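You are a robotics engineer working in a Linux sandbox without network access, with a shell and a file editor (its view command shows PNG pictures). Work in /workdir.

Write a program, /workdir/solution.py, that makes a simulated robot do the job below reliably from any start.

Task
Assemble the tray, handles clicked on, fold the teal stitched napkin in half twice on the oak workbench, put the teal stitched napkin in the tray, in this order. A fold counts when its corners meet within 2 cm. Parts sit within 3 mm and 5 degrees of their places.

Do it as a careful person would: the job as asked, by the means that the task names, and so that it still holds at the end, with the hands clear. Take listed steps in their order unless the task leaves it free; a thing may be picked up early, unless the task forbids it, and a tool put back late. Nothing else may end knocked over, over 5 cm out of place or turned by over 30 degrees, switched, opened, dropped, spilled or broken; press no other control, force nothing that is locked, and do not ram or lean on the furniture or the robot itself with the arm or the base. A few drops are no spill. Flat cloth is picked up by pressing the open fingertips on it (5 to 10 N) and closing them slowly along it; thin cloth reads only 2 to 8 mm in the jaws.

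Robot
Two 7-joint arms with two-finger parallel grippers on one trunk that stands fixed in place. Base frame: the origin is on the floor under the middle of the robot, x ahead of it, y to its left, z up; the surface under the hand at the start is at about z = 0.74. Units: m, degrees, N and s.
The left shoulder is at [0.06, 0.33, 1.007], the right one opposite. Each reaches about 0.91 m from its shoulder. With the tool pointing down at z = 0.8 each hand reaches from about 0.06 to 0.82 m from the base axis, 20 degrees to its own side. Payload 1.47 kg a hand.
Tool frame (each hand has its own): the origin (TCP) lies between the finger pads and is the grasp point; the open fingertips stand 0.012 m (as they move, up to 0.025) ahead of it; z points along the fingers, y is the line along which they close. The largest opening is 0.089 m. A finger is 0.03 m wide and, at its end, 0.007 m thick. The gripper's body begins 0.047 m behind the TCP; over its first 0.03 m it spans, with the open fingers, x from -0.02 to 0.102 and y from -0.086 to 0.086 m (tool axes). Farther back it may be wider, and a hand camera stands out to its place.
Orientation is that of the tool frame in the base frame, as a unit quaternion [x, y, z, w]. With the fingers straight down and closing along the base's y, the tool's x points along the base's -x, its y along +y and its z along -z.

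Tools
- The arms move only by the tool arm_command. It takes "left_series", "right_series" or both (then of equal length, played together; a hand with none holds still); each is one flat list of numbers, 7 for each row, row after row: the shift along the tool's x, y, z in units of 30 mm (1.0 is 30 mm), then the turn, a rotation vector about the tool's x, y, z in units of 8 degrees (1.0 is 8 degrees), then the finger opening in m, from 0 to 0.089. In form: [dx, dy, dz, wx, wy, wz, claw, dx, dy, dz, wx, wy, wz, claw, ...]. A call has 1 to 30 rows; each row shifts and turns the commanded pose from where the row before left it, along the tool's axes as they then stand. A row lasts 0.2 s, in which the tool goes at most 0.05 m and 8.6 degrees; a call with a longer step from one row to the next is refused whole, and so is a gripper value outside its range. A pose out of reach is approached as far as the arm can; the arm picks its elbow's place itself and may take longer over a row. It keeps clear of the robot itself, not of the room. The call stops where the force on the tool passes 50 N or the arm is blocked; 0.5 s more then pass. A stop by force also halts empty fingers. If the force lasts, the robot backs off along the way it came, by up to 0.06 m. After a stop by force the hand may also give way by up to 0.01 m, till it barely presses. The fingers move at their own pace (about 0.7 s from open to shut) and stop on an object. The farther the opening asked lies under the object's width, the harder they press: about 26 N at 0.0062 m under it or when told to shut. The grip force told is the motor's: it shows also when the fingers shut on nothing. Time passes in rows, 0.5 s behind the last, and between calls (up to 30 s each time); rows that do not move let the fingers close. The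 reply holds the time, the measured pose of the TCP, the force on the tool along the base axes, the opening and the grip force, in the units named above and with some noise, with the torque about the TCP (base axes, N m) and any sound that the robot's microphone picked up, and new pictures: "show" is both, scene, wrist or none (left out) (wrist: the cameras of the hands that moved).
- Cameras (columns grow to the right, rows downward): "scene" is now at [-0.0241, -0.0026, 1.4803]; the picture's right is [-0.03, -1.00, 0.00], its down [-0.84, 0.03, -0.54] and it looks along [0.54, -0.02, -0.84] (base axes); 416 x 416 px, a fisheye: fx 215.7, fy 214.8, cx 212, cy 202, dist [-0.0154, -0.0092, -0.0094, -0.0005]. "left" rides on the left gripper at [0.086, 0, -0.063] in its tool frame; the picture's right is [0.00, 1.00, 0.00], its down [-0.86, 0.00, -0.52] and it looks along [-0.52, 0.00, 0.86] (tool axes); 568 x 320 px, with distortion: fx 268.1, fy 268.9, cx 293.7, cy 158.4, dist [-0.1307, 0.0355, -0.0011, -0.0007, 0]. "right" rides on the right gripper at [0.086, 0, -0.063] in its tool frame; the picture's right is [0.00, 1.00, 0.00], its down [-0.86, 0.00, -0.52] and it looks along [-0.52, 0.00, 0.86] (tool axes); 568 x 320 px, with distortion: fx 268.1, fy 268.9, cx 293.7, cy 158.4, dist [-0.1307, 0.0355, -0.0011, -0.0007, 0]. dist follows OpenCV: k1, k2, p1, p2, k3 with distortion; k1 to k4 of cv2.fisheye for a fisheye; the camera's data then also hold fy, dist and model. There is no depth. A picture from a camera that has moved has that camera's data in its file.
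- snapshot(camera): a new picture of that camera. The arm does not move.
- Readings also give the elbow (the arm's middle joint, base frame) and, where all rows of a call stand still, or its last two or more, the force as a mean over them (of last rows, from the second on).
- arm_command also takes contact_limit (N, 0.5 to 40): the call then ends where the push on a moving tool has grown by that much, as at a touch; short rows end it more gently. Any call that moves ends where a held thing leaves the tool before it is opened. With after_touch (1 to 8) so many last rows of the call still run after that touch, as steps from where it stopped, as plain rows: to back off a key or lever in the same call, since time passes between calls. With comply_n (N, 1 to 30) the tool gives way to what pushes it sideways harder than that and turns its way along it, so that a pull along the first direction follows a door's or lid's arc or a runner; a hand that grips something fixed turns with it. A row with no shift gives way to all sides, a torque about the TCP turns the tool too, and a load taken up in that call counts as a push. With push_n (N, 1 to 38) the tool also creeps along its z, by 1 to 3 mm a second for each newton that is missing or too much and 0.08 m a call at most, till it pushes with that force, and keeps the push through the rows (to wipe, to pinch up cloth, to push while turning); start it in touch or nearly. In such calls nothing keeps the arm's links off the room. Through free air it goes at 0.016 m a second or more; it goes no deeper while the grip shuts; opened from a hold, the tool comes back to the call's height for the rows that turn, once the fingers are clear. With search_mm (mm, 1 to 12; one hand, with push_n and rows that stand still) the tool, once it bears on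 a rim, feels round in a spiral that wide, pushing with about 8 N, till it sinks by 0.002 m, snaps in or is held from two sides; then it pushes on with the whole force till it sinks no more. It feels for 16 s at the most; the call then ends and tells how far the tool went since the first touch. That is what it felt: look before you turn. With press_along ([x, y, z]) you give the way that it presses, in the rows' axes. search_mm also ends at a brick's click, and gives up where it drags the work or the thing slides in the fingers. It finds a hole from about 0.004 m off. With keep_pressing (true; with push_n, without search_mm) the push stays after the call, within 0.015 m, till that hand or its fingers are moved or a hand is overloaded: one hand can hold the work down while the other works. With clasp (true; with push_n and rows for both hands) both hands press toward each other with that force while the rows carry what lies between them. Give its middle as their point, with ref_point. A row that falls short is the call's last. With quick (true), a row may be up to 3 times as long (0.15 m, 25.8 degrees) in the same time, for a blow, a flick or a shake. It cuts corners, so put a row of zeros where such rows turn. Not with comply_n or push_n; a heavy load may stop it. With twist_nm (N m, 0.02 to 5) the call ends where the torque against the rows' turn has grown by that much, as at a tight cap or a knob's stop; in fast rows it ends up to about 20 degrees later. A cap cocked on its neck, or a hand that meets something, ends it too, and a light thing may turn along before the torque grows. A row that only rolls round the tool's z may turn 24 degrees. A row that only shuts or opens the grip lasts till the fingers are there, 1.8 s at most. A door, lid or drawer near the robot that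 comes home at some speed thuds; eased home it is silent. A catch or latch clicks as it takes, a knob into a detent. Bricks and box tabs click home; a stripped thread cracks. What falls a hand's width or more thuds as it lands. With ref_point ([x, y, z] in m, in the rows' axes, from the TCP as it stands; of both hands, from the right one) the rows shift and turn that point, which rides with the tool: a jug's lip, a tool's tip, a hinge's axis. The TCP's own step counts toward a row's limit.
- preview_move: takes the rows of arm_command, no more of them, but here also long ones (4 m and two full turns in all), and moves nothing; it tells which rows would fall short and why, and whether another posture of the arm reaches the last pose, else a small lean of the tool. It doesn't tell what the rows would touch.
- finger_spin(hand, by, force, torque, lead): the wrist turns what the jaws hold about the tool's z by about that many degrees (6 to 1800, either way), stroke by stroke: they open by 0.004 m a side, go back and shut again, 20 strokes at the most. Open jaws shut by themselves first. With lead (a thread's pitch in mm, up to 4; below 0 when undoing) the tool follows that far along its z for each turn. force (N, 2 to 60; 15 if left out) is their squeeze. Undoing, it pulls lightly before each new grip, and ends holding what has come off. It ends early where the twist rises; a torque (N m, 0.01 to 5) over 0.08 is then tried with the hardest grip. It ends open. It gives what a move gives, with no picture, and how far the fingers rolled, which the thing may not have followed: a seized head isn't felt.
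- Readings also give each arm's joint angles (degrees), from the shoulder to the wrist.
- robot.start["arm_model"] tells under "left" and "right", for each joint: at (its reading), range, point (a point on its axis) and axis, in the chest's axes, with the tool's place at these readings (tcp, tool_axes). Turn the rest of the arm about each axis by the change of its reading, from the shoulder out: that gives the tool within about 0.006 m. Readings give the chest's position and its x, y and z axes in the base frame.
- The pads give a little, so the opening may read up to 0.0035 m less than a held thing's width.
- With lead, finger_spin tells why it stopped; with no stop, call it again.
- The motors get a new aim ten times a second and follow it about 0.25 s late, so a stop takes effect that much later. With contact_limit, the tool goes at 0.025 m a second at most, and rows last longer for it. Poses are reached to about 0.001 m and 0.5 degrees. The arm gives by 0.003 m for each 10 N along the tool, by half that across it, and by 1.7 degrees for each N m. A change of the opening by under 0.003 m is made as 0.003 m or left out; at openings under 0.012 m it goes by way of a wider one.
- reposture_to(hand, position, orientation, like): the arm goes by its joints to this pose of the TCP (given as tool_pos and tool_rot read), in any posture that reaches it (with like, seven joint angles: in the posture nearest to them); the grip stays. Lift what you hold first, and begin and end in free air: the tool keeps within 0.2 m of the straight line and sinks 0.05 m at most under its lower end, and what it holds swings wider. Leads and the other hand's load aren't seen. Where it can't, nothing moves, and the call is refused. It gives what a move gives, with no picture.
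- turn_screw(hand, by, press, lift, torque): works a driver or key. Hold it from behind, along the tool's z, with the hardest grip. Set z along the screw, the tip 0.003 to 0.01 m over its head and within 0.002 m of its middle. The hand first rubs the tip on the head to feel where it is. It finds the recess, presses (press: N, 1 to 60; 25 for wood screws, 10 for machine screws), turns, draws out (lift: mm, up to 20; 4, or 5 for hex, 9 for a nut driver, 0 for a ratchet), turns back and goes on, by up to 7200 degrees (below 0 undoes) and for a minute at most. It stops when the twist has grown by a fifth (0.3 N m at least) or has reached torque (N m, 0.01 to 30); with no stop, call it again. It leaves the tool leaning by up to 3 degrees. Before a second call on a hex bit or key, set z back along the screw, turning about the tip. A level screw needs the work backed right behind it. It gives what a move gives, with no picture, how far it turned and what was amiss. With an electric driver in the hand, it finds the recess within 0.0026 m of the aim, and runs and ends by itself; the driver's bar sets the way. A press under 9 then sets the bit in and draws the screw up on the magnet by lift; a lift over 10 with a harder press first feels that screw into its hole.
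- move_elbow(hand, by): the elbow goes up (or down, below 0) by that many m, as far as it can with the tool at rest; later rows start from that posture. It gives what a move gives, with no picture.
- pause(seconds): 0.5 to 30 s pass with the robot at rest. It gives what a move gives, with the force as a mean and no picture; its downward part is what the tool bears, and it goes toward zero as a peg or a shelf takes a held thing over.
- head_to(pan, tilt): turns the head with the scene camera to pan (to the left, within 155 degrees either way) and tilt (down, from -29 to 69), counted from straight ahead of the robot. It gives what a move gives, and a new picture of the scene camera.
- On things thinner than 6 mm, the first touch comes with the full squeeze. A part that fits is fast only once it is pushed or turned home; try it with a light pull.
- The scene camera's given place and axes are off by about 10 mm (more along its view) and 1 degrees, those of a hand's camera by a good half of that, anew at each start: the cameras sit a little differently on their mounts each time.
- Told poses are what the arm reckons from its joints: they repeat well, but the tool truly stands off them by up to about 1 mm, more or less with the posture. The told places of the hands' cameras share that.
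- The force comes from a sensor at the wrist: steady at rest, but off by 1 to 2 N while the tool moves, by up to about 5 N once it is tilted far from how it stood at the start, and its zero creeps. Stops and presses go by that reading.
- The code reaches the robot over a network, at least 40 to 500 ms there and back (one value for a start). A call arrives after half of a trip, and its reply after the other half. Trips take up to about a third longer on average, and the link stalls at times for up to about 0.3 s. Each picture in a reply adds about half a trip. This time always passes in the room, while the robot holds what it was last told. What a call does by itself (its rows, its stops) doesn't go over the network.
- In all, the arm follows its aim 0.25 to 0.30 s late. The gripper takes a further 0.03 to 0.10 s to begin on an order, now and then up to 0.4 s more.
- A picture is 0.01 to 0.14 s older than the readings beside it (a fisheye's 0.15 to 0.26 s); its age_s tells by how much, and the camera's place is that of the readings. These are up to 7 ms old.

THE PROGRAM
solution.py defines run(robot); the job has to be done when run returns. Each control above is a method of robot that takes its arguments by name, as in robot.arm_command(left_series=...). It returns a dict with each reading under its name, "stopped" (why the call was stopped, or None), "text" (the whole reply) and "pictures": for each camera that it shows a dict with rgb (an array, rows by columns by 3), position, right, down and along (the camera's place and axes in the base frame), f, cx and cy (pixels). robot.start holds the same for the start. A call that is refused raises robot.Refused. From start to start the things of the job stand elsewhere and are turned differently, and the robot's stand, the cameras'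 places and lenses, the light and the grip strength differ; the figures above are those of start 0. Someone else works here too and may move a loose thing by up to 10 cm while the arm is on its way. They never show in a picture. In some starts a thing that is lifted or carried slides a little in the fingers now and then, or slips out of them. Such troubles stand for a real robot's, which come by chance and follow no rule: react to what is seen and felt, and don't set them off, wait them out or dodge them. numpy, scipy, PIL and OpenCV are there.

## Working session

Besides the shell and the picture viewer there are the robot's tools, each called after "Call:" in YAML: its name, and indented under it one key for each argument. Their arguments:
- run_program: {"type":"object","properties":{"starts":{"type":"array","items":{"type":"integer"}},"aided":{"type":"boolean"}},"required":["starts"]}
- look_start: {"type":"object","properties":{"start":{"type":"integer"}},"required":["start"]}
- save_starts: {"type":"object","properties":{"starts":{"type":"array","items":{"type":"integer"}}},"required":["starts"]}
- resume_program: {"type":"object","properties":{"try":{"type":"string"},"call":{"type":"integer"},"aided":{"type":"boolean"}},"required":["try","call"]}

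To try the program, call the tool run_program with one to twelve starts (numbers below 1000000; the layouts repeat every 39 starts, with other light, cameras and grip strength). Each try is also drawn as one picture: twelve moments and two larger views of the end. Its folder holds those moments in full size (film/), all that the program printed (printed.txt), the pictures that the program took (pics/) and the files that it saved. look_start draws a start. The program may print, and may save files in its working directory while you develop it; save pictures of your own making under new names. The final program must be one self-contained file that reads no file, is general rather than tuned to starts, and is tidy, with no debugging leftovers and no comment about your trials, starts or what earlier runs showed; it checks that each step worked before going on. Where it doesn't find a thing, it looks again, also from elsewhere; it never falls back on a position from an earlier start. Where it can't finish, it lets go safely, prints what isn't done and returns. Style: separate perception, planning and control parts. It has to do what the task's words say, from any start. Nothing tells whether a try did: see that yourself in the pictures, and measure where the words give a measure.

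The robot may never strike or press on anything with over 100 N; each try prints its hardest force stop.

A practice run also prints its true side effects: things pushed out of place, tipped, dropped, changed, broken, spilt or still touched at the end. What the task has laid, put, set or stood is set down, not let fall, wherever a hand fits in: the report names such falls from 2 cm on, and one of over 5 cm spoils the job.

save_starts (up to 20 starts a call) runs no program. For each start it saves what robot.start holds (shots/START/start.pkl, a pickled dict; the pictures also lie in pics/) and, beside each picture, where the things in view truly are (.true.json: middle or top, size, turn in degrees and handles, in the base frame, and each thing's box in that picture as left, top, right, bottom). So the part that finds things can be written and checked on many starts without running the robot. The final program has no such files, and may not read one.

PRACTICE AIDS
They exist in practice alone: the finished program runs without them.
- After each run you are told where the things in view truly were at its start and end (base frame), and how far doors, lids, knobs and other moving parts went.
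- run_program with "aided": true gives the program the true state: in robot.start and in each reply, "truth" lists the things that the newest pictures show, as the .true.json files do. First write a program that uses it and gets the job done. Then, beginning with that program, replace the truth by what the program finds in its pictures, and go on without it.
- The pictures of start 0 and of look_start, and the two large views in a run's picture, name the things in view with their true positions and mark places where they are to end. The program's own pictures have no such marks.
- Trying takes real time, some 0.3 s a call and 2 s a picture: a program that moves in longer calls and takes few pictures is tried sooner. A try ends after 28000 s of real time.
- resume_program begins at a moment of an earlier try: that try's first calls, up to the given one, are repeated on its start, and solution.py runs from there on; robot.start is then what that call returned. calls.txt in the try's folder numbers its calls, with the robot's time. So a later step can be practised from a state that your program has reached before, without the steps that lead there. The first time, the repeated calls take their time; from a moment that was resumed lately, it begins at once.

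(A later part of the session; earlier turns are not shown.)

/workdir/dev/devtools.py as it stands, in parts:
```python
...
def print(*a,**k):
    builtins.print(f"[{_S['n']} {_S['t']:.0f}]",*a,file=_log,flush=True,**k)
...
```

```bash
cd /workdir; cat src/70_napkin.py; cat dev/sq2.py; ls runs/084_start2033/pics/*.png | tail -22 | xargs -n1 basename | tr '\n' ' '
```

```text
# ======================================================================================
# The job: the napkin
# ======================================================================================
class NapkinFolder:
    """Draws the napkin near, folds it with both hands, again with the left one, and lays it in the tray."""

    ATTEMPTS = 20
    FINE = 0.025  # the finger opening for pinching one layer
    BIAS = {"left": -0.5 * MM, "right": -2 * MM}
    # For pinching the end of two layers, in turn: the opening, the way in from the end, and the length the hem takes up.
    END_PINCHES = [(0.052, 0.034, 5.5 * MM), (0.04, 0.03, 16 * MM), (0.06, 0.038, 9 * MM)]
    # Jaws that stop between these widths are propped apart by a crumple, and the lower layer is loose.
    # They are opened a little and shut again, which draws some more cloth in.
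    PROPPED, REOPEN, DRAWN_IN = (5.3 * MM, 7.3 * MM), 0.018, 3.5 * MM
    STROKE, FLAT = 5, 0.9
    STROKES = [(0.0, 0.027), (-0.04, 0.032), (0.04, 0.032)]

    def __init__(self, place, scout):
        self.place, self.scout, self.link = place, scout, place.link
        self.left, self.right = place.left, place.right
        self.layout = self.side = self.lowest = self.last_seen = None
        self.half, self.strokes, self.pinches, self.end_pinches = 0.0, [], {}, itertools.cycle(self.END_PINCHES)

    @property
    def kit(self):
        return self.place.kit

    # ---- the steps --------------------------------------------------------------------
    def fold(self):
        self.retry(self.next_fold)

    def put_in_tray(self):
        self.retry(self.next_carry)

    def retry(self, step):
        """Repeat a step until it tells that all is done, letting go after each mishap."""
        reason = "the napkin would not lie as it should"
        for _ in range(self.ATTEMPTS):
            try:
                if step():
                    return
            except Mishap as mishap:
                print(f"Mishap: {mishap}.")
                reason = mishap
                self.let_go()
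        raise Failed(reason)

    def next_fold(self):
        """Look at the napkin and do what is due; tells whether it is folded twice."""
        self.place.park(self.right)
        if not self.layout:
            y = Layout.lane(self.kit)
            view = self.place.look_at(self.left, np.array([0.32, y, BENCH_LEVEL]), 0.32, 0)
            self.layout = Layout(self.kit, bench_front(view, y))
        outline = self.find()
        self.side = self.side or np.sqrt(outline.area)
        if outline.covers([self.side, self.side], 0.02):
            off = self.layout.open.inv() @ outline.frame
            if length(off.p) > 0.012 or abs(off.yaw) > 5:
                self.draw(outline, self.layout.open)
            else:
                self.fold_first(outline)
        elif outline.covers([self.side / 2, self.side], [0.025, 0.04]):
            self.fold_second(outline)
        elif self.is_quartered(outline):
            self.lowest = self.lowest or outline.size[1]  # until it is stroked out, the lowest layer is the widest
            if not self.strokes:
                return True
            aside, inset = self.strokes.pop(0)
            self.stroke(self.left, outline.frame @ Pose([aside, outline.size[1] / 2 - inset, 0.0]))
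        else:
            raise Failed("the napkin lies crumpled")
        return False

    def next_carry(self):
        """Take the folded napkin to the tray, unless it lies there; tells whether it does."""
        self.place.park(self.left)
        self.scout.locate_tray()
        view = self.place.look_at(self.right, self.kit.pose(Z * Kit.FLOOR), 0.26)
        outline = find_outline(view, self.kit, self.kit.level + Kit.FLOOR + 3 * MM)
        if outline and np.abs(self.kit.pose.inv()(outline.frame.p)[:2]).max() < 0.1:
            if not self.is_quartered(outline) or np.abs(self.kit.pose.inv()(outline.edge)[:, :2]).max() > Kit.WALL_AT + 5 * MM:
                raise Failed("the napkin does not lie flat in the tray")
            return True
        self.place.park(self.right)
        square = self.find()
        if not self.is_quartered(square):
            raise Failed("the napkin has come unfolded")
        self.carry(square)
        return False

    # ---- looking ----------------------------------------------------------------------
    def find(self):
        """The napkin's whole outline, seen from straight above."""
        y = Layout.lane(self.kit)
        places = [[self.kit.pose.p[0], y + 0.05], [0.45, y], [0.42, 0.0], [0.72, y + 0.1], [0.45, y + 0.2], [0.4, -0.15]]
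        for target in ([] if self.last_seen is None else [self.last_seen]) + places:
            distance = 0.3 if target is self.last_seen else 0.4
            for _ in range(3):
                outline = find_outline(self.place.look_at(self.left, at_level(target, CLOTH_LEVEL), distance, 0), self.kit)
                if outline is None:
                    break
                is_centred = length(outline.frame.p[:2] - target[:2]) < 0.04
                target = outline.frame.p
                if outline.is_whole and is_centred:
                    self.last_seen = target
                    return outline
                distance = 0.3 if outline.is_whole else 0.4
        raise Mishap("the napkin is not in sight")

    def is_quartered(self, outline):
        return outline.covers([self.side / 2, self.side / 2], 0.035, 0.72)

    @staticmethod
    def is_left_behind(view, end):
        """Whether cloth still lies where the near half of a lifted end lay."""
        return cloth_share(view, end(np.mgrid[-0.045:-0.015:7j, 0.0:0.05:11j, 0:0:1j].reshape(3, -1).T)) > 0.35

    def outline_in(self, view):
        outline = find_outline(view, self.kit)
        if outline is None:
            raise Mishap("the napkin is not where it was")
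        return outline

    # ---- working the cloth --------------------------------------------------------------
    def draw(self, outline, goal):
        """Press the open fingers on the napkin's near edge and slide it to the goal."""
        arm, hold = self.left, tool_on(X * (0.022 - outline.size[0] / 2), 0, WIDE_OPEN)
        self.hover(arm, outline.frame @ hold, WIDE_OPEN)
        arm.move((outline.frame @ hold).raised(3 * MM))
        arm.press_down(4)
        end = goal @ hold
        arm.move(Pose(at_level(end.p, arm.pose.p[2]), end.R), step=0.012, push_n=4)
        self.rise([arm], 0.05)
        self.last_seen = goal.p

    def fold_first(self, outline):
        frame, reach = outline.frame, outline.size[1] / 2 - 0.018
        tools = {}
        for arm, y in ((self.left, reach), (self.right, -reach)):
            guess = outline.centred(frame @ Pose(Y * y))
            self.hover(arm, tool_on(guess.p, frame.yaw + 90, self.FINE), self.FINE)
            middle = self.outline_in(arm.look()).centred(guess)
            if length(middle.p - guess.p) > 5 * MM:
                raise Mishap("the napkin is not where it was")
            tools[arm] = tool_on(middle(X * self.BIAS[arm.hand]), frame.yaw + 90, self.FINE)
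        self.pinch(tools, 8)
        if min(arm.width for arm in tools) < 0.8 * MM:
            raise Mishap("a hand got no hold of the napkin")
        self.drape(tools, frame, self.layout.first_crease, self.FINE)

    def fold_second(self, outline):
        arm, line, (opening, flap, slack) = self.left, outline.centre_line(), next(self.end_pinches)
        shown = outline.extent(line)
        self.half = max(self.half, shown)
        half = (self.half + shown) / 2  # an end that was let go again may lie in waves, on either side of the pinch
        self.hover(arm, tool_on(line(X * (shown - flap)), line.yaw - 90, opening), opening)
        end = self.outline_in(arm.look()).extent(line)
        if abs(end - shown) > 6 * MM:
            raise Mishap("the napkin is not where it was")
        start = line @ Pose(X * (end - flap))
        self.pinch({arm: tool_on(start.p, line.yaw - 90, opening)}, 10)
        if self.clear_crumple(arm):
            slack -= self.DRAWN_IN
        if self.is_propped(arm):
            self.unpinch(drift=-0.5)
            raise Mishap("the fingers got no hold of the napkin's lower layer")
        hold = start.inv() @ arm.pose

        def goal(rest):
            """Where the pinch belongs when so much of the strip lies ahead of it."""
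            return start @ Pose([2 * (half - rest) + slack, 2 * MM, 0.0])

        def follow(frames):
            arm.move(*[frame @ hold for frame in frames], step=0.012, rest=2)

        rising = plan_turnover(start, goal(2 * shown - flap - opening / 2), [0.1, 0.2, 0.35, 0.5, 0.65])
        follow(rising)
        view = arm.look()
        if self.is_left_behind(view, line @ Pose(X * end)):
            follow([*rising[::-1], start.raised(3 * MM)])
            self.unpinch(drift=-0.5)
            raise Mishap("a layer of the napkin stayed behind")
        over = goal(end - flap + self.outline_in(view).extent(line.reversed()))
        follow(plan_turnover(start, over, [0.8, 0.9, 1.0]))
        self.unclasp(0.03)
        arm.move((over @ hold).shifted(0.06 * Z - 0.01 * line.R[:, 0]), step=0.008)
        self.last_seen, self.strokes = line(-X * half / 2), list(self.STROKES)

    def stroke(self, arm, start):
        """Pin the quartered napkin at the start with one fingertip, and sweep the other out over its loose ends."""
        tool = tool_on(start(4 * MM * Z), start.yaw, 0.012)
        self.hover(arm, tool, 0.012)
        arm.move(tool.raised(4 * MM))
        self.spread([arm], WIDE_OPEN, 0.5, 6 * MM)

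    def carry(self, square):
        plans = {arm: plan_carry(arm.reach, square, self.lowest, self.kit) for arm in (self.left, self.right)}
        arm = max(plans, key=lambda arm: min(arm.reach.spare(pose) for pose in plans[arm]))
        take, over, give = plans[arm]
        self.place.park(self.place.other(arm))
        self.hover(arm, take, WIDE_OPEN)
        if not square.is_shown_by(arm.look()):
            raise Mishap("the napkin is not where it was")
        self.pinch({arm: take}, 6, 4 * MM)
        if arm.width < 2 * MM:
            raise Mishap("the hand got no hold of the napkin")
        give, believed = give.raised(arm.pose.p[2] - take.p[2]), self.kit.pose
        arm.move(Pose(at_level(arm.pose.p, over.p[2]), arm.pose.R), over, step=0.02, rest=3)
        self.scout.track_tray([arm.look()])
        over, give = (self.kit.pose @ believed.inv() @ pose for pose in (over, give))
        arm.move(Pose(at_level(over.p, give.p[2] + 0.06), give.R), step=0.012)
        if arm.feel_towards(give.raised(5 * MM), 5, 5 * MM) and arm.pose.p[2] > give.p[2] + 0.015:
            arm.move(over, step=0.012)
            raise Mishap("the hand met something on the way into the tray")
        self.unpinch()
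        self.rise([arm], 0.06)
        self.smooth_in_tray(arm, heading(give.R[:, 0]), square.area)

    def smooth_in_tray(self, arm, facing, area):
        """Stroke out the ridge that the pinch may have left; the napkin then covers less than it did on the bench."""
        floor = Pose(self.kit.pose(Z * (Kit.FLOOR + 1.5 * MM)), turn(Z, facing))
        outline = find_outline(self.place.look_at(arm, floor.p, 0.26), self.kit, floor.p[2] + 1.5 * MM)
        if outline and outline.area < self.FLAT * area:
            self.stroke(arm, floor @ Pose([-0.04, 0.03, 0.0]))
            self.rise([arm], 0.06)

    def hover(self, arm, tool, opening):
        arm.opening = opening
        for _ in range(2):
            self.place.travel(arm, tool.raised(0.04), rest=2)
            if not arm.is_wound_up:
                break

    def rise(self, arms, height):
        self.link.move({arm: [arm.pose.raised(height)] for arm in arms})

    def work_fingers(self, arms, openings, **options):
        self.link.play({arm: [[0.0] * 6 + [float(opening)] for opening in openings] for arm in arms}, **options)
        for arm in arms:
            arm.opening = float(openings[-1])

    def pinch(self, tools, push, pace=3 * MM):
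        opening = next(iter(tools)).opening
        self.link.move({arm: [tool.raised(0.02), tool.raised(4 * MM)] for arm, tool in tools.items()})
        self.work_fingers(tools, [opening] * 5, push_n=push)
        self.work_fingers(tools, [*np.arange(opening - pace, 0.011, -pace), 0.0, 0.0, 0.0], push_n=push)
        self.pinches = {arm: (arm.pose, opening) for arm in tools}

    def is_propped(self, arm):
        return self.PROPPED[0] < arm.width < self.PROPPED[1]

    def clear_crumple(self, arm):
        """Work the fingers while a crumple props them apart; tells whether that was needed."""
        openings = [*np.arange(0.012, self.REOPEN, 4 * MM), *np.arange(self.REOPEN, 0.011, -3 * MM), 0.0, 0.0, 0.0]
        count = 0
        while count < 3 and self.is_propped(arm):
            self.work_fingers([arm], openings, push_n=10)
            count += 1
        return count > 0

    def spread(self, arms, wide, drift, pace):
        """Press the fingertips down, open them, and lift them; the tool drifts along its y by a share of the opening."""
        openings = np.linspace(0.012, wide, int((wide - 0.012) / pace) + 2)
        self.work_fingers(arms, [next(iter(arms)).opening] * 5, push_n=self.STROKE)
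        shift = drift * (openings[1] - openings[0]) / 0.03
        rows = [[0.0, shift, 0.0, 0.0, 0.0, 0.0, opening] for opening in openings[1:]] + [[0.0] * 6 + [wide]]
        self.link.play({arm: rows for arm in arms}, push_n=self.STROKE)
        for arm in arms:
            arm.opening = wide
        self.rise(arms, 0.03)

    def unpinch(self, drift=0.0):
        """Undo the pinches on what lies under them: the opening fingertips smooth the cloth out again."""
        pinches, self.pinches = self.pinches, {}
        self.spread(pinches, min(max(opening for _, opening in pinches.values()) + 0.015, WIDE_OPEN), drift, 4 * MM)

    def unclasp(self, opening):
        """Let the pinched cloth go just above where it is to lie."""
        pinches, self.pinches = self.pinches, {}
        self.work_fingers(pinches, [opening] * 4)

    def drape(self, arms, fold_line, crease, opening):
        """Lift the pinched fold line, trail the cloth down with its crease at the given place, and let go."""
        holds = {arm: fold_line.inv() @ arm.pose for arm in arms}
        holds = {arm: hold.shifted(Y * np.sign(hold.p[1]) * 1.5 * MM) for arm, hold in holds.items()}

        def follow(frames, **options):
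            self.link.move({arm: [frame @ hold for frame in frames] for arm, hold in holds.items()}, **options)

        over, down, away = plan_drape(fold_line, crease, self.side / 2 + 4 * MM - 0.4 * opening)
        self.last_seen = crease(-X * self.side / 4)
        follow(over, step=0.02, rest=3)
        follow(down, step=0.015, rest=1)
        self.unclasp(0.025)
        follow(away, step=0.01)

    def let_go(self):
        """Bring what the fingers hold back to where they took it, smooth it out there, and lift the hands."""
        if self.pinches:
            self.link.move({arm: [Pose(at_level(pose.p, max(arm.pose.p[2], pose.p[2])), pose.R), pose.raised(2 * MM)]
                            for arm, (pose, _) in self.pinches.items()}, step=0.012)
            self.unpinch()
        low = [arm for arm in (self.left, self.right) if arm.pose.p[2] < BENCH_LEVEL + 0.05]
        if low:
            self.rise(low, 0.04)
import sys,glob,cv2,numpy as np,os
d=sys.argv[1]; ims=[]
for k in sys.argv[2:]:
    f=glob.glob(f'/workdir/runs/{d}/pics/{int(k):03d}_*.png')[0]; im=cv2.imread(f); im=cv2.resize(im,(568,320))[:,70:498]; im=np.clip(im*(215/np.percentile(im,95)),0,255).astype(np.uint8)
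    cv2.putText(im,k,(2,14),0,0.5,(0,255,0),1); ims.append(im)
while len(ims)%3: ims.append(ims[0]*0)
cv2.imwrite('/workdir/dev/v.png',np.vstack([np.hstack(ims[r:r+3]) for r in range(0,len(ims),3)]))
360_left.png 362_right.png 373_left.png 375_left.png 380_left.png 387_left.png 395_left.png 403_left.png 412_left.png 415_right.png 417_right.png 419_right.png 422_left.png 425_right.png 431_right.png 439_right.png 449_right.png 451_right.png 453_right.png 455_right.png 457_right.png 459_right.png 
```

```bash
cd /workdir; cat src/35_cloth.py src/45_cloth_plan.py src/90_run.py; ls runs/084_start2029/pics/*.png | tail -22 | xargs -n1 basename | tr '\n' ' '
```

```text
# ======================================================================================
# Perception: the napkin
# ======================================================================================
CLOTH_LEVEL = BENCH_LEVEL + 1.5 * MM


class Outline:
    """The napkin's rim as one view shows it, with the least rectangle round it (its x roughly ahead)."""

    def __init__(self, rim, is_edge):
        self.edge, self.is_whole = rim[is_edge], bool(is_edge.all())
        flat = rim[:, :2].astype(np.float32)
        centre, size, angle = cv2.minAreaRect(flat)
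        quarters = round(angle / 90)
        self.frame = Pose([*centre, rim[0, 2]], turn(Z, angle - 90 * quarters))
        self.size = np.roll(size, quarters)
        self.area = cv2.contourArea(flat)

    def extent(self, ray, band=8 * MM):
        """How far the napkin reaches along the x axis of the frame `ray`."""
        points = ray.inv()(self.edge)
        along = points[(np.abs(points[:, 1]) < band) & (points[:, 0] > 0), 0]
        if len(along) < 4:
            raise Mishap("an edge of the napkin is not where it was")
        return np.median(along[along > along.max() - 4 * MM])

    def centred(self, ray):
        """The frame shifted along its x axis to midway between two edges."""
        return ray @ Pose(X * (self.extent(ray) - self.extent(ray.reversed())) / 2)

    def centre_line(self):
        """For a napkin halved towards the robot: the frame along its middle, parallel to its corners, x to the left."""
        rays = [(self.frame @ Pose(Y * y)).reversed() for y in (-0.105, 0.105)]
        right, left = (ray(X * self.extent(ray)) for ray in rays)
        line = Pose((left + right) / 2, turn(Z, heading(left - right)))
        return self.centred(line @ Pose([0.0, -self.size[1] / 4, MM]))

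    def is_shown_by(self, view):
        """Whether another view, as far as it sees the rim, shows the napkin just inside it and none just outside."""
        outward = unit((self.edge - self.frame.p) * [1, 1, 0]) * 0.012
        inner, outer = (points[view.sees(points)] for points in (self.edge - outward, self.edge + outward))
        return min(len(inner), len(outer)) > 10 and cloth_share(view, inner) > 0.7 and cloth_share(view, outer) < 0.3

    def covers(self, size, slack, fill=0.8):
        """Whether it is a rectangle of about this size."""
        return bool(np.all(np.abs(self.size - size) < slack) and self.area > fill * self.size.prod())


def cloth_mask(view, shade=0.3):
    red, blue, light = view.colours()
    return (blue - red > 0.27) & (light > -shade)


def cloth_share(view, points):
    """How many of these points the napkin covers in the view."""
    return sample(cloth_mask(view, 0.6).astype(np.float32), view.project(points)).mean()


def find_outline(view, kit, level=CLOTH_LEVEL):
    """The outline of the broadest white patch in the view, or None."""
    board = view.silhouette(Box(kit.pose, *Kit.BOARD)) > view.silhouette(Box(kit.pose, *Kit.BASE))
    covered = grown(board, 2) | grown(sum(view.silhouette(box) for box in view.fingers), 4)
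    white = (cloth_mask(view) & ~covered).astype(np.uint8)
    depth = cv2.distanceTransform(white, cv2.DIST_L2, 3)
    if depth.max() < 12:
        return None
    labels = cv2.connectedComponents(white)[1]
    patch = (labels == labels.flat[np.argmax(depth)]).astype(np.uint8)
    rim = cv2.findContours(patch, cv2.RETR_EXTERNAL, cv2.CHAIN_APPROX_NONE)[0][0][:, 0]
    return Outline(view.on_level(rim, level), view.inside(rim) & ~grown(covered, 1)[rim[:, 1], rim[:, 0]])


def bench_front(view, y):
    """How near to the robot the bench comes, at about this y."""
    red, blue, light = view.colours()
    bare, points = view.from_above((np.hypot(red, blue) < 0.15) & (light > -0.5), np.array([0.35, y, BENCH_LEVEL]), 0.25, 4 * MM)
    rows = np.flatnonzero((bare[:, 40:-40] > 0.5).mean(1) > 0.5)
    if len(rows) < 5:
        raise Mishap("the bench's edge is not in sight")
    return points[rows[0], 0, 0]


# ======================================================================================
# Planning: the napkin
#
# The first fold is made by pinching the fold line and lifting it, so that the halves hang side
# by side, and trailing them down. For the second, one end is pinched and turned over on to the
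# other; the hem that the pinch leaves is then stroked out.
# ======================================================================================
class Layout:
    """Where the napkin is folded: beside the board, near the bench's front edge."""

    def __init__(self, kit, front):
        y = self.lane(kit)
        self.open = Pose([front + 0.2, y, CLOTH_LEVEL])
        self.first_crease = Pose([front + 0.185, y, CLOTH_LEVEL])

    @staticmethod
    def lane(kit):
        return Box(kit.pose, *Kit.BOARD).high[1] + 0.138


def tool_on(point, facing, opening):
    """The upright tool with its fingertips at the point."""
    return Pose(point + Z * fingertip_depth(opening), tool_axes(facing))


def plan_drape(fold_line, crease, drop, lean=10.0, trail=0.03):
    """Frames that the fold line goes through: up and over, down to the crease's place, and away when let go.

    The cloth hangs `drop` below the fingers, and it is laid along the crease frame's x.
    """
    def at(x, height, leaning=0.0):
        return crease @ Pose([x, 0.0, height], turn(Y, leaning))

    back, high = -drop - trail - 0.02, drop + 0.02
    start, swing = at(back, high), wrap(crease.yaw - fold_line.yaw)
    over = [Pose(at_level(fold_line.p + t * (start.p - fold_line.p), start.p[2]), turn(Z, fold_line.yaw + t * swing))
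            for t in np.linspace(0.0, 1.0, 5)]
    down = [at(back + 0.005, drop + 0.004), at(back + 0.035, drop - 0.012), at(back + 0.035 + 0.6 * drop, 0.45 * drop, lean / 2),
            at(0.01 - trail, 0.025, lean), at(-0.008, 0.016, lean), at(0.0, 0.008, lean)]
    return over, down, [at(0.04, 0.008, lean), at(0.045, 0.06)]


def plan_turnover(start, end, stages, lean=20.0):
    """Frames on the arch over which a pinched end goes; the stages run from 0 to 1."""
    height = 0.45 * length(end.p - start.p)
    return [Pose(start.p + (end.p - start.p) * (1 - np.cos(t * np.pi)) / 2 + Z * (height * np.sin(t * np.pi) + 0.01 * t),
                 start.R @ turn(Y, -lean * t)) for t in stages]


def plan_carry(reach, square, lowest, kit):
    """The tool's poses for taking the folded napkin up, over the tray, and for setting it down on the tray's floor.

    The pinch gathers it into a ridge along its second crease, close to the four loose corners so that they keep together.
    One finger bears on the very edge of the lowest layer, `lowest` from the crease; farther in, it would not take it along.
    The far end droops, and is trailed out on the way down.
    """
    aside = np.clip(square.size[1] / 2 - lowest + 10 * MM + WIDE_OPEN / 2, -0.014, 0.014)
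    take = tool_on(square.frame([-36 * MM, aside, 2.5 * MM]), square.frame.yaw, WIDE_OPEN)
    hold = tool_on(np.array([-36 * MM, np.clip(aside, -5 * MM, 5 * MM), 4 * MM]), 0, WIDE_OPEN)
    gives = [kit.pose @ Pose(Z * Kit.FLOOR, turn(Z, 90 * k)) @ hold for k in range(4)]
    give = min(gives, key=lambda give: abs(reach.roll(give))
               + 60 * (not keeps_clear(give(gripper_outline(WIDE_OPEN)), kit.uprights(), 4 * MM)))
    return take, (give @ Pose(-8 * MM * X)).raised(0.145), give


# ======================================================================================
# The job as a whole
# ======================================================================================
def run(robot):
    place = Workplace(robot)
    scout = Scout(place)
    tray, napkin = TrayBuilder(place, scout), NapkinFolder(place, scout)
    steps = [("looking over the bench", tray.survey), ("fitting the tray's sides", tray.fit_sides),
             ("clicking the handles on", tray.fit_handles), ("folding the napkin twice", napkin.fold),
             ("putting the napkin in the tray", napkin.put_in_tray), ("checking the tray", tray.inspect)]
    try:
        while steps:
            steps[0][1]()
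            steps.pop(0)
        print("Done: the tray is assembled and the folded napkin lies in it.")
    except (Failed, Mishap) as reason:
        print(f"Stopped: {reason}. Not done: {', '.join(name for name, _ in steps)}.")
    for wind_down in (napkin.let_go, tray.let_go, lambda: place.park(place.right)):
        try:
            wind_down()
        except Mishap as mishap:
            print(f"While letting go: {mishap}.")
618_left.png 620_right.png 631_left.png 633_left.png 638_left.png 644_left.png 653_left.png 661_left.png 669_left.png 672_right.png 674_right.png 676_right.png 679_left.png 683_right.png 688_right.png 696_right.png 699_right.png 701_right.png 703_right.png 705_right.png 707_right.png 709_right.png 
```

```bash
cd /workdir; python3 dev/sq2.py 084_start2033 373 375 380 387 395 403 412 422 425 431 439 449 453 457 459
```

```text
(no output)
```

View /workdir/dev/v.png

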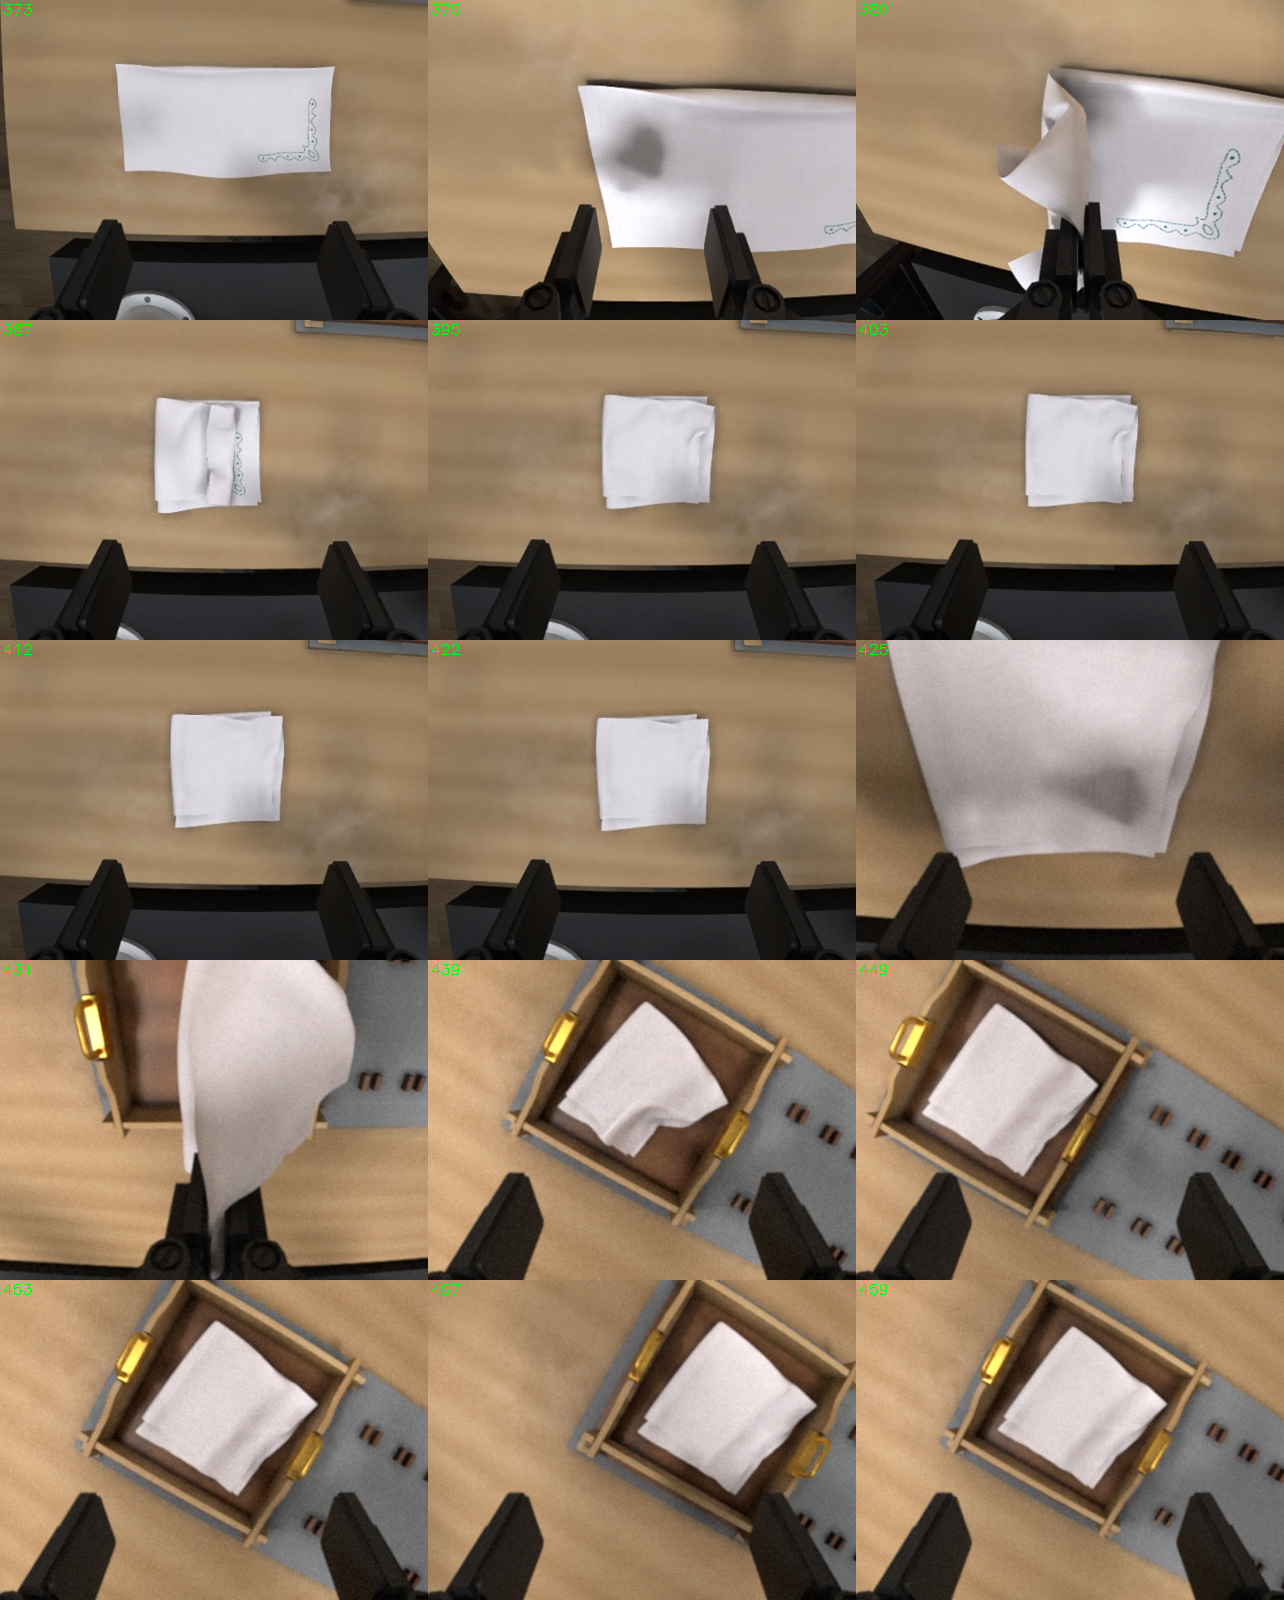

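```bash
cd /workdir; cat > dev/carryp.py <<'EOF'
import sys,glob,cv2,numpy as np,os,json
ims=[]
for d in sorted(glob.glob(f'/workdir/runs/{sys.argv[1]}_start*')):
    fs=sorted(glob.glob(d+'/pics/*.png'),key=lambda f:int(os.path.basename(f).split('_')[0]))
    fs=[f for f in fs if 'scene' not in f]
    # picture after the last one taken with shut fingers high over the tray
    n=[int(os.path.basename(f).split('_')[0]) for f in fs]
    k=len(fs)-1
    gaps=[i for i in range(1,len(fs)) if n[i]-n[i-1]>=5]
    tail=[(n[i],n[i]-n[i-1]) for i in range(len(fs)-11,len(fs))]
    print(os.path.basename(d),tail)
    i=len(fs)-7
    row=[]
    for j in (i-3,i):
        im=cv2.imread(fs[j]); im=im[0:260,150:430]; im=cv2.resize(im,(210,195)); im=np.clip(im*(215/np.percentile(im,95)),0,255).astype(np.uint8)
        cv2.putText(im,d[-4:]+' '+os.path.basename(fs[j])[:5],(2,14),0,0.5,(0,255,0),1); row.append(im)
    ims.append(np.hstack(row))
while len(ims)%3: ims.append(ims[0]*0)
cv2.imwrite('/workdir/dev/v.png',np.vstack([np.hstack(ims[r:r+3]) for r in range(0,len(ims),3)]))
EOF
python3 dev/carryp.py 084; cat dev/x_n.py; ls runs | cut -c1-3 | uniq -c | tail -32 | tr '\n' ' '
```

```text
084_start2024 [(365, 2), (369, 4), (372, 3), (377, 5), (386, 9), (395, 9), (398, 3), (400, 2), (402, 2), (404, 2), (406, 2)]
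084_start2025 [(401, 2), (404, 3), (408, 4), (413, 5), (422, 9), (425, 3), (427, 2), (429, 2), (431, 2), (433, 2), (435, 2)]
084_start2026 [(391, 2), (394, 3), (397, 3), (403, 6), (412, 9), (415, 3), (417, 2), (419, 2), (421, 2), (423, 2), (425, 2)]
084_start2027 [(436, 2), (439, 3), (442, 3), (448, 6), (456, 8), (459, 3), (461, 2), (463, 2), (465, 2), (467, 2), (469, 2)]
084_start2028 [(373, 2), (377, 4), (380, 3), (385, 5), (394, 9), (397, 3), (399, 2), (401, 2), (403, 2), (405, 2), (407, 2)]
084_start2029 [(676, 2), (679, 3), (683, 4), (688, 5), (696, 8), (699, 3), (701, 2), (703, 2), (705, 2), (707, 2), (709, 2)]
084_start2030 [(527, 2), (531, 4), (534, 3), (539, 5), (547, 8), (551, 4), (553, 2), (555, 2), (557, 2), (559, 2), (561, 2)]
084_start2031 [(537, 2), (540, 3), (543, 3), (548, 5), (557, 9), (560, 3), (562, 2), (564, 2), (566, 2), (568, 2), (570, 2)]
084_start2032 [(371, 2), (374, 3), (377, 3), (383, 6), (391, 8), (394, 3), (396, 2), (399, 3), (401, 2), (403, 2), (405, 2)]
084_start2033 [(419, 2), (422, 3), (425, 3), (431, 6), (439, 8), (449, 10), (451, 2), (453, 2), (455, 2), (457, 2), (459, 2)]
084_start2034 [(398, 2), (402, 4), (405, 3), (410, 5), (419, 9), (422, 3), (424, 2), (426, 2), (428, 2), (430, 2), (432, 2)]
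084_start2035 [(391, 2), (394, 3), (397, 3), (403, 6), (411, 8), (414, 3), (416, 2), (418, 2), (420, 2), (422, 2), (425, 3)]
def experiment(robot):
    place=Workplace(robot); scout=Scout(place); tray,N=TrayBuilder(place,scout),NapkinFolder(place,scout)
    for arm in (place.left,place.right): arm.reposture(place.parking(arm))
    tray.retry(scout.find_kit); tray.retry(scout.calibrate_left)
    try: N.fold(); N.put_in_tray(); print('Done')
    except Failed as e: print('Stopped',e)
     12 053      12 054      12 055      12 056      10 057      12 058       6 059       4 060       8 061       2 062       6 063      12 064      12 065       8 066       4 067       9 068      12 069      12 070      12 071      12 072      12 073       1 074       1 075      12 076      10 077      12 078       1 079      10 080       6 081       3 082       3 083      12 084 
```

View /workdir/dev/v.png

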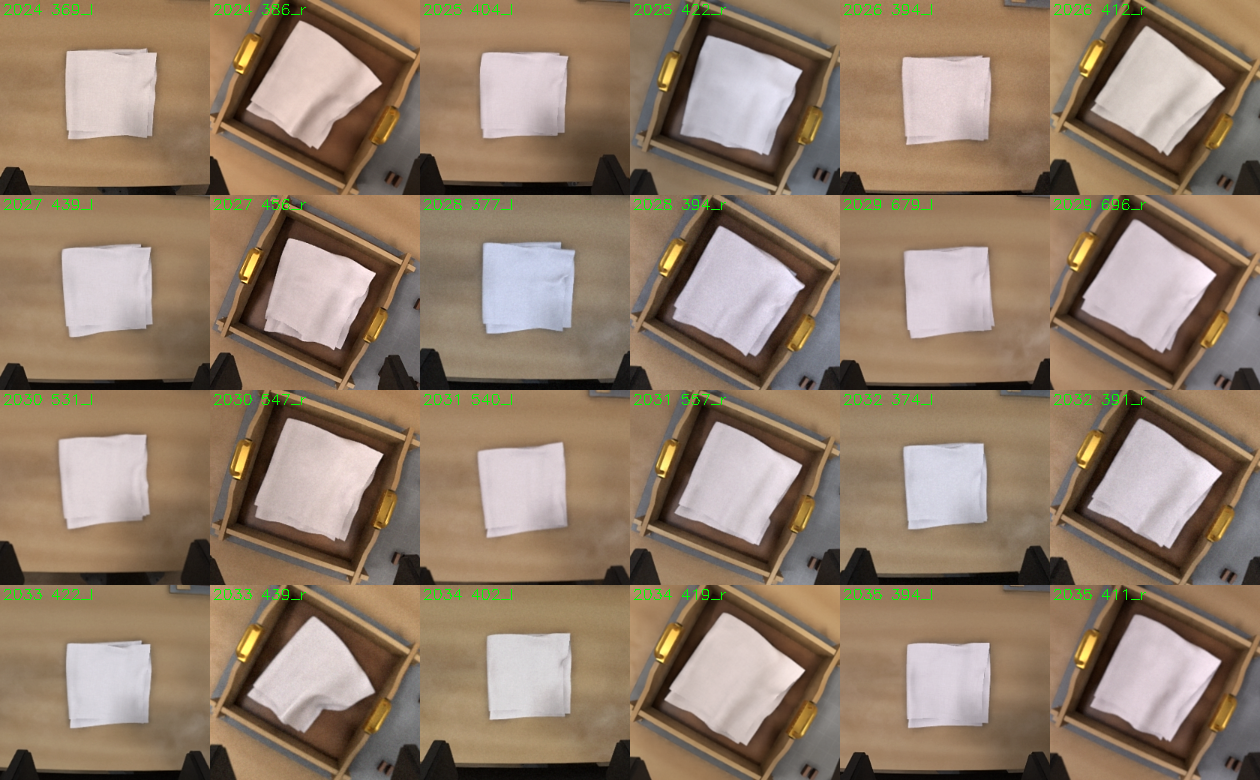

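```bash
cd /workdir; cat dev/fin.sh; d=$(ls -d runs/077_start* | head -1); tail -42 $d/log.txt | cut -c1-230; ls dev
```

```text
#!/bin/bash
# fin.sh NNN : one block per start of a full run
for d in /workdir/runs/$1_start*; do python3 - $d <<'P'
import sys,re
d=sys.argv[1]; R=[l.rstrip() for l in open(d+'/log.txt')]
out=[]
for l in R:
    m=re.match(r'\[(\d+) \d+\] (.*)',l)
    if not m: continue
    n,t=m.groups(); t=t.replace(', ',',')
    if t.startswith(('Mishap','Stopped','CRASH','While')): out.append(f"[{n}]"+t.replace('Mishap: ','')[:80])
    elif t.startswith('ODD') and 'snap' not in t: out.append(f"[{n}]"+t[4:40])
    elif t.startswith('PINCH'): out.append(t[6:])
    elif t.startswith('RESULT2'): out.append('B'+t.split()[1])
    elif t.startswith('RESULT3'): out.append('T'+t[8:])
    elif t.startswith('Done'): out.append('DONE')
    elif t.startswith('< find_side'): out.append(f"[{n}]fs"+t[18:22])
    elif t.startswith(('< plan_push','< stand_aside','< reseat')): out.append(f"[{n}]"+t.split()[1])
print(d.split('start')[1]+':',' '.join(out))
P
done
[94 211] < fit_tray share 0.99 d [-0.4, -0.5, -0.1] 0.04 err [0.2, -0.3, 0.2] true yaw -90.0 tilt 0 (0.1s)
[95 214]   . arm_c  r[643.3,-0.3,920.8] F[0.1,0.8,0.1] w88.9 J[-1,30,35,99,-30,33,19] 
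[96 214] PINCH a0.01
[97 219]   . arm_c  r[478.6,-518.4,982.0] F[-0.2,0.2,-0.8] w88.9 J[-45,-2,21,117,1,66,-25] 
[98 222]   . arm_c  l[384.5,196.5,948.0] F[-0.4,0.4,0.2] w88.9 J[23,-39,4,162,-15,35,37] 
[99 222] O [436, 197] -0.8 [132, 132] 0.92
[99 222] < plan_carry aside -9.5 give [652.2, 19.7, 770.2] yaw 0.0 tilt 180.0 roll 28 spare [356, 43, 56] clear 58.7 (0.0s)
[99 222] < plan_carry aside -9.5 give [652.2, 19.7, 770.2] yaw 0.0 tilt 180.0 roll -31 spare [105, 24, 37] clear 58.7 (0.0s)
[100 224]   . arm_c  r[479.7,-520.7,979.9] F[0.1,-0.2,-0.7] w88.9 J[-45,-2,21,117,1,65,-25] 
[101 226]   . arm_c  l[400.3,188.6,796.0] F[-0.3,0.0,0.3] w88.9 J[26,0,-4,149,0,31,22] 
[102 226] SHOWN 312 276 1.0 0.0
[104 229]   . arm_c  l[400.2,187.3,759.7] F[-0.3,-0.3,0.3] w88.9 J[26,7,-3,150,2,23,20] 
[105 231]   . arm_c {'push_n': 6} l[401.3,187.0,754.4] F[-1.6,1.2,7.0] w89.2 J[27,8,-4,150,1,22,21] 
[106 240]   . arm_c {'push_n': 6} l[402.1,186.7,767.8] F[-0.1,-0.3,5.9] w7.7 J[26,6,-3,150,2,24,20] 
[107 246]   . arm_c  l[644.2,21.2,910.6] F[-0.2,-0.1,0.0] w7.7 J[28,42,0,66,0,72,28] 
[108 246] < fit_tray share 0.46 d [-1.1, 1.2, 0.0] 0.03 err [-0.9, 0.9, 0.2] true yaw -90.0 tilt 0 (0.4s)
[109 249]   . arm_c  l[643.6,20.4,842.7] F[-0.2,0.3,0.5] w7.7 J[28,45,0,72,0,63,28] 
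[110 253]   . arm_c {'contact_limit': 5} l[652.2,19.1,787.9] F[-0.2,-0.1,0.0] w7.7 J[28,51,0,70,0,58,28] 
[111 255]   . arm_c {'push_n': 5} l[652.9,18.6,782.1] F[-0.5,0.1,4.1] w7.7 J[28,52,0,71,0,58,28] 
[112 260]   . arm_c {'push_n': 5} l[652.3,18.5,768.5] F[-0.8,0.2,3.3] w88.9 J[28,53,0,70,-1,57,28] 
[113 261]   . arm_c  l[652.2,18.9,796.9] F[-0.3,-0.1,0.6] w88.9 J[28,51,0,70,0,60,28] 
[114 263]   . arm_c  l[651.7,19.2,855.9] F[-0.4,0.0,0.0] w88.6 J[28,47,0,67,0,66,28] 
[115 265]   . arm_c  l[641.7,47.4,922.3] F[-0.2,0.3,-0.2] w88.6 J[21,21,5,106,-4,27,3] 
[116 265] PINCH a0.89
[116 265] O [683, 25] -10.6 [133, 130] 0.83
[117 265] PINCH tray 33[[-4,-16,1],[-1,-26,2],[3,8,0],[-2,-8,0]]z42
[118 269]   . arm_c  l[648.1,54.6,824.8] F[-0.4,0.1,0.3] w11.9 J[25,44,0,78,0,59,25] 
[119 271]   . arm_c  l[649.4,54.0,789.3] F[-0.4,0.1,0.2] w11.9 J[25,47,0,78,0,55,25] 
[120 273]   . arm_c {'push_n': 5} l[650.0,53.8,782.3] F[-2.0,0.6,6.8] w11.9 J[25,48,0,78,0,54,25] 
[121 277]   . arm_c {'push_n': 5} l[649.5,15.1,769.4] F[0.2,0.5,2.4] w88.9 J[28,53,0,72,0,56,29] 
[122 278]   . arm_c  l[648.1,16.0,796.5] F[-0.6,0.1,-0.1] w88.6 J[28,50,0,71,0,59,28] 
[123 280]   . arm_c  l[648.8,15.3,857.3] F[-0.5,0.2,-0.3] w88.6 J[28,46,0,68,0,66,28] 
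[124 280] RESULT3 34 [[1, -14, 3], [5, -26, 2], [0, 8, -1], [-1, -8, 0]] z30 at [-3, -10] w [7.7] m [3, 13, 1, -3]
[125 284]   . arm_c  l[481.5,519.7,979.7] F[-0.4,-0.1,0.0] w88.6 J[-5,-2,-19,117,-1,65,-24] 
[126 288]   . arm_c  r[675.7,-60.9,920.0] F[-0.1,0.7,0.0] w88.9 J[-4,30,31,99,-22,32,7] 
[128 291]   . arm_c  r[609.6,60.7,921.8] F[0.2,0.6,-0.2] w88.9 J[12,29,28,98,-27,34,24] 
[129 291] < fit_tray share 0.96 d [0.1, 0.2, -0.1] 0.02 err [0.4, -0.1, 0.1] true yaw -90.0 tilt 0 (0.1s)
[130 294]   . arm_c  r[643.7,-0.8,920.4] F[-0.1,0.6,0.2] w88.9 J[4,29,29,100,-24,31,15] 
[131 294] PINCH a0.98
[131 294] O [683, 12] -7.2 [132, 132] 0.91
[131 294] Done
[131 294] END
brief.sh
build.sh
c0.npy
c1.py
c2.py
carryp.py
cl.sh
devtools.py
dr.sh
dv.py
e2.sh
ed1.py
ed2.py
ed3.py
ed4.py
ed5.py
endp.py
ev.sh
fin.sh
final_061.py
h10.py
h11.py
h12.py
h13.py
h9.py
kin0.py
last.sh
lastpic.sh
lg.sh
lib0.py
logs.sh
m0.png
m1.png
meas.py
mont.py
multi.sh
old
pk.py
pk.sh
queue.txt
seq.py
sol.py
sq.py
sq.sh
sq2.py
sq2.sh
src_058
src_062
src_064
src_072
src_078
src_084
st.py
sub.py
summ.py
summ.txt
summ2.py
t0.png
t1.png
t1.py
t2.png
t2.py
t3.png
t3.py
t4.py
t5.py
t_a.py
t_b.py
t_c.py
t_calib.py
t_col.py
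t_col2.py
t_fs.py
t_h.py
t_hang.py
t_kit.py
t_m.py
t_n0.py
t_n1.py
t_o1.py
t_plan.py
t_side.py
t_slide.py
tr.sh
v.png
v2.png
x_c.py
x_calib.py
x_d.py
x_f.py
x_g.py
x_h1.py
x_h2.py
x_n.py
x_n1.py
x_n10.py
x_n11.py
x_n12.py
x_n2.py
x_n3.py
x_n4.py
x_n5.py
x_n6.py
x_n7.py
x_n8.py
x_n9.py
x_p.py
x_p1.py
x_p2.py
x_p3.py
x_p4.py
x_push.py
x_q1.py
x_r.py
x_s1.py
x_s2.py
x_s3.py
x_s4.py
x_short.py
x_side1.py
xl.py
xm.py
xn.py
xq.py
xs.py
xt.py
```

```bash
cd /workdir; grep -n "RESULT3" -B14 -A3 dev/x_f.py | cut -c1-260; for r in 066 067 068 069 070 071 072 073 076 077 080; do for d in runs/${r}_start*; do [ -f $d/log.txt ] && grep -q RESULT3 $d/log.txt && echo "$(basename $d | sed s/_start/:/) B$(grep RESULT2 $d/log.txt | tail -1 | awk '{print $4}') $(grep 'plan_carry' $d/log.txt | tail -1| awk '{print $6}') $(grep 'PINCH a' $d/log.txt | sed -n 2p | awk '{print $4}') T$(grep RESULT3 $d/log.txt | tail -1 | sed 's/.*RESULT3 //; s/ \[\[.*\]\] / /; s/ at .* w / w/; s/, /,/g')"; done; done | paste - - 
```

```text
16-    def state(s):
17-        C=corners(s.link); return f"{spread(C)} {imm(C-C[2:].mean(0))} z{_N['top']}"
18-    def pinch2(s,tools,*a,**k):
19-        if _N['I'] is None: corners(s.link)
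20-        if a[0]==6:
21-            t=next(iter(tools.values())); _N['m']=imm(-Pose(t.p,turn(Z,heading(t.R[:,0]))).inv()(corners(s.link))[:,1]-0.0445)
22-        pinch(s,tools,*a,**k); _N['p']=f"w {[mm(a.width) for a in tools]}"
23-    def drape2(s,arms,*a):
24-        drape(s,arms,*a); C=corners(s.link); print('RESULT1',[imm(C[i]-C[j])[:2] for i,j in((0,1),(2,3))],_N['p'])
25-    def st2(s,arm,start,way=1):
26-        if start.p[2]>0.75: print('PINCH','tray',state(s).replace(' ',''))
27-        st(s,arm,start)
28-        if not s.strokes and start.p[2]<0.75 and way>0: print('RESULT2',state(s))
29-    def carry2(s,a):
30:        _N['area0']=a.area; carry(s,a); print('RESULT3',state(s),'at',imm(s.kit.pose.inv()(_N['t']['centre'])[:2]),_N['p'],'m',_N['m'])
31-    F.pinch,F.drape,F.carry,F.stroke=pinch2,drape2,carry2,st2
32-    fo=find_outline; lb=F.is_left_behind
33-    def lb2(s,view,end):
072:1017 B9 [677.4,  T14 z39 w[5.6]	072:1019 B15 [574.7,  T18 z33 w[4.8]
072:1020 B11 [575.7,  T10 z31 w[4.2]	072:1022 B8 [675.1,  T7 z28 w[5.6]
072:1023 B13 [626.9,  T18 z31 w[4.4]	072:1025 B10 [625.1,  T13 z30 w[4.8]
072:1026 B12 [677.2,  T26 z36 w[4.0]	072:1028 B13 [676.9,  T10 z40 w[4.0]
072:1029 B20 [675.9,  T24 z33 w[5.6]	072:1031 B10 [626.9,  T12 z38 w[5.2]
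072:1032 B17 [677.3,  T15 z33 w[6.0]	076:1003 B14 -7.6  T13 z36 w[5.1] m [-1,11,6,0]
076:1004 B15 -4.7  T13 z31 w[5.3] m [6,16,7,2]	076:1008 B15 -9.6  T13 z31 w[8.0] m [-2,7,12,7]
076:1009 B12 -11.1  T12 z44 w[6.7] m [-2,6,7,2]	076:1013 B8 -9.4  T11 z50 w[6.8] m [2,4,6,3]
076:1021 B14 -10.3  T18 z46 w[7.6] m [-4,9,8,0]	076:1026 B12 -6.1  T11 z31 w[6.8] m [4,12,7,1]
076:1029 B12 -7.4  T13 z35 w[8.0] m [4,10,6,-1]	076:1030 B12 -3.6  T15 z32 w[7.0] m [2,11,8,6]
076:1033 B10 -4.2  T11 z30 w[7.1] m [4,13,6,3]	076:2005 B9 -8.5  T12 z39 w[7.6] m [3,8,6,1]
076:2006 B12 -7.3  T15 z33 w[4.6] m [-2,9,7,3]	077:1001 B18 -9.5 a0.89 T34 z30 w[7.7] m [3,13,1,-3]
077:1003 B15 -7.6 a0.97 T17 z30 w[8.1] m [3,13,6,0]	077:1007 B14 -9.9 a0.90 T17 z29 w[7.1] m [0,6,4,-5]
077:1009 B17 -9.1 a0.95 T16 z29 w[7.6] m [-6,6,7,-1]	077:1012 B11 -10.5 a0.95 T11 z32 w[7.7] m [-3,7,5,-1]
077:1013 B15 -8.9 a0.79 T19 z31 w[4.8] m [-1,12,5,-3]	077:1021 B14 -11.9 a0.95 T11 z30 w[8.4] m [-6,2,7,6]
077:1027 B8 -11.2 a0.96 T9 z29 w[7.9] m [-2,3,4,-2]	077:2005 B11 -7.3 a0.81 T11 z31 w[7.6] m [1,10,6,1]
077:2006 B9 -10.9 a0.89 T7 z31 w[6.6] m [-2,2,5,1]	080:1009 B20 -12.4 a0.94 T9 z30 w[4.8] m [-10,-5,9,2]
080:1013 B14 -9.4 a0.94 T13 z29 w[7.2] m [-5,9,6,-3]	080:1020 B20 -9.9 a0.91 T25 z37 w[4.6] m [-8,0,12,7]
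080:1033 B17 -8.9 a0.88 T14 z29 w[6.4] m [-6,2,4,-2]	080:2005 B12 -9.9 a0.91 T12 z33 w[5.2] m [1,3,6,3]
080:2022 B15 -9.8 a0.95 T20 z29 w[6.7] m [0,2,4,-2]	080:2023 B24 -9.4 a0.93 T18 z32 w[7.3] m [-12,5,8,-1]
```

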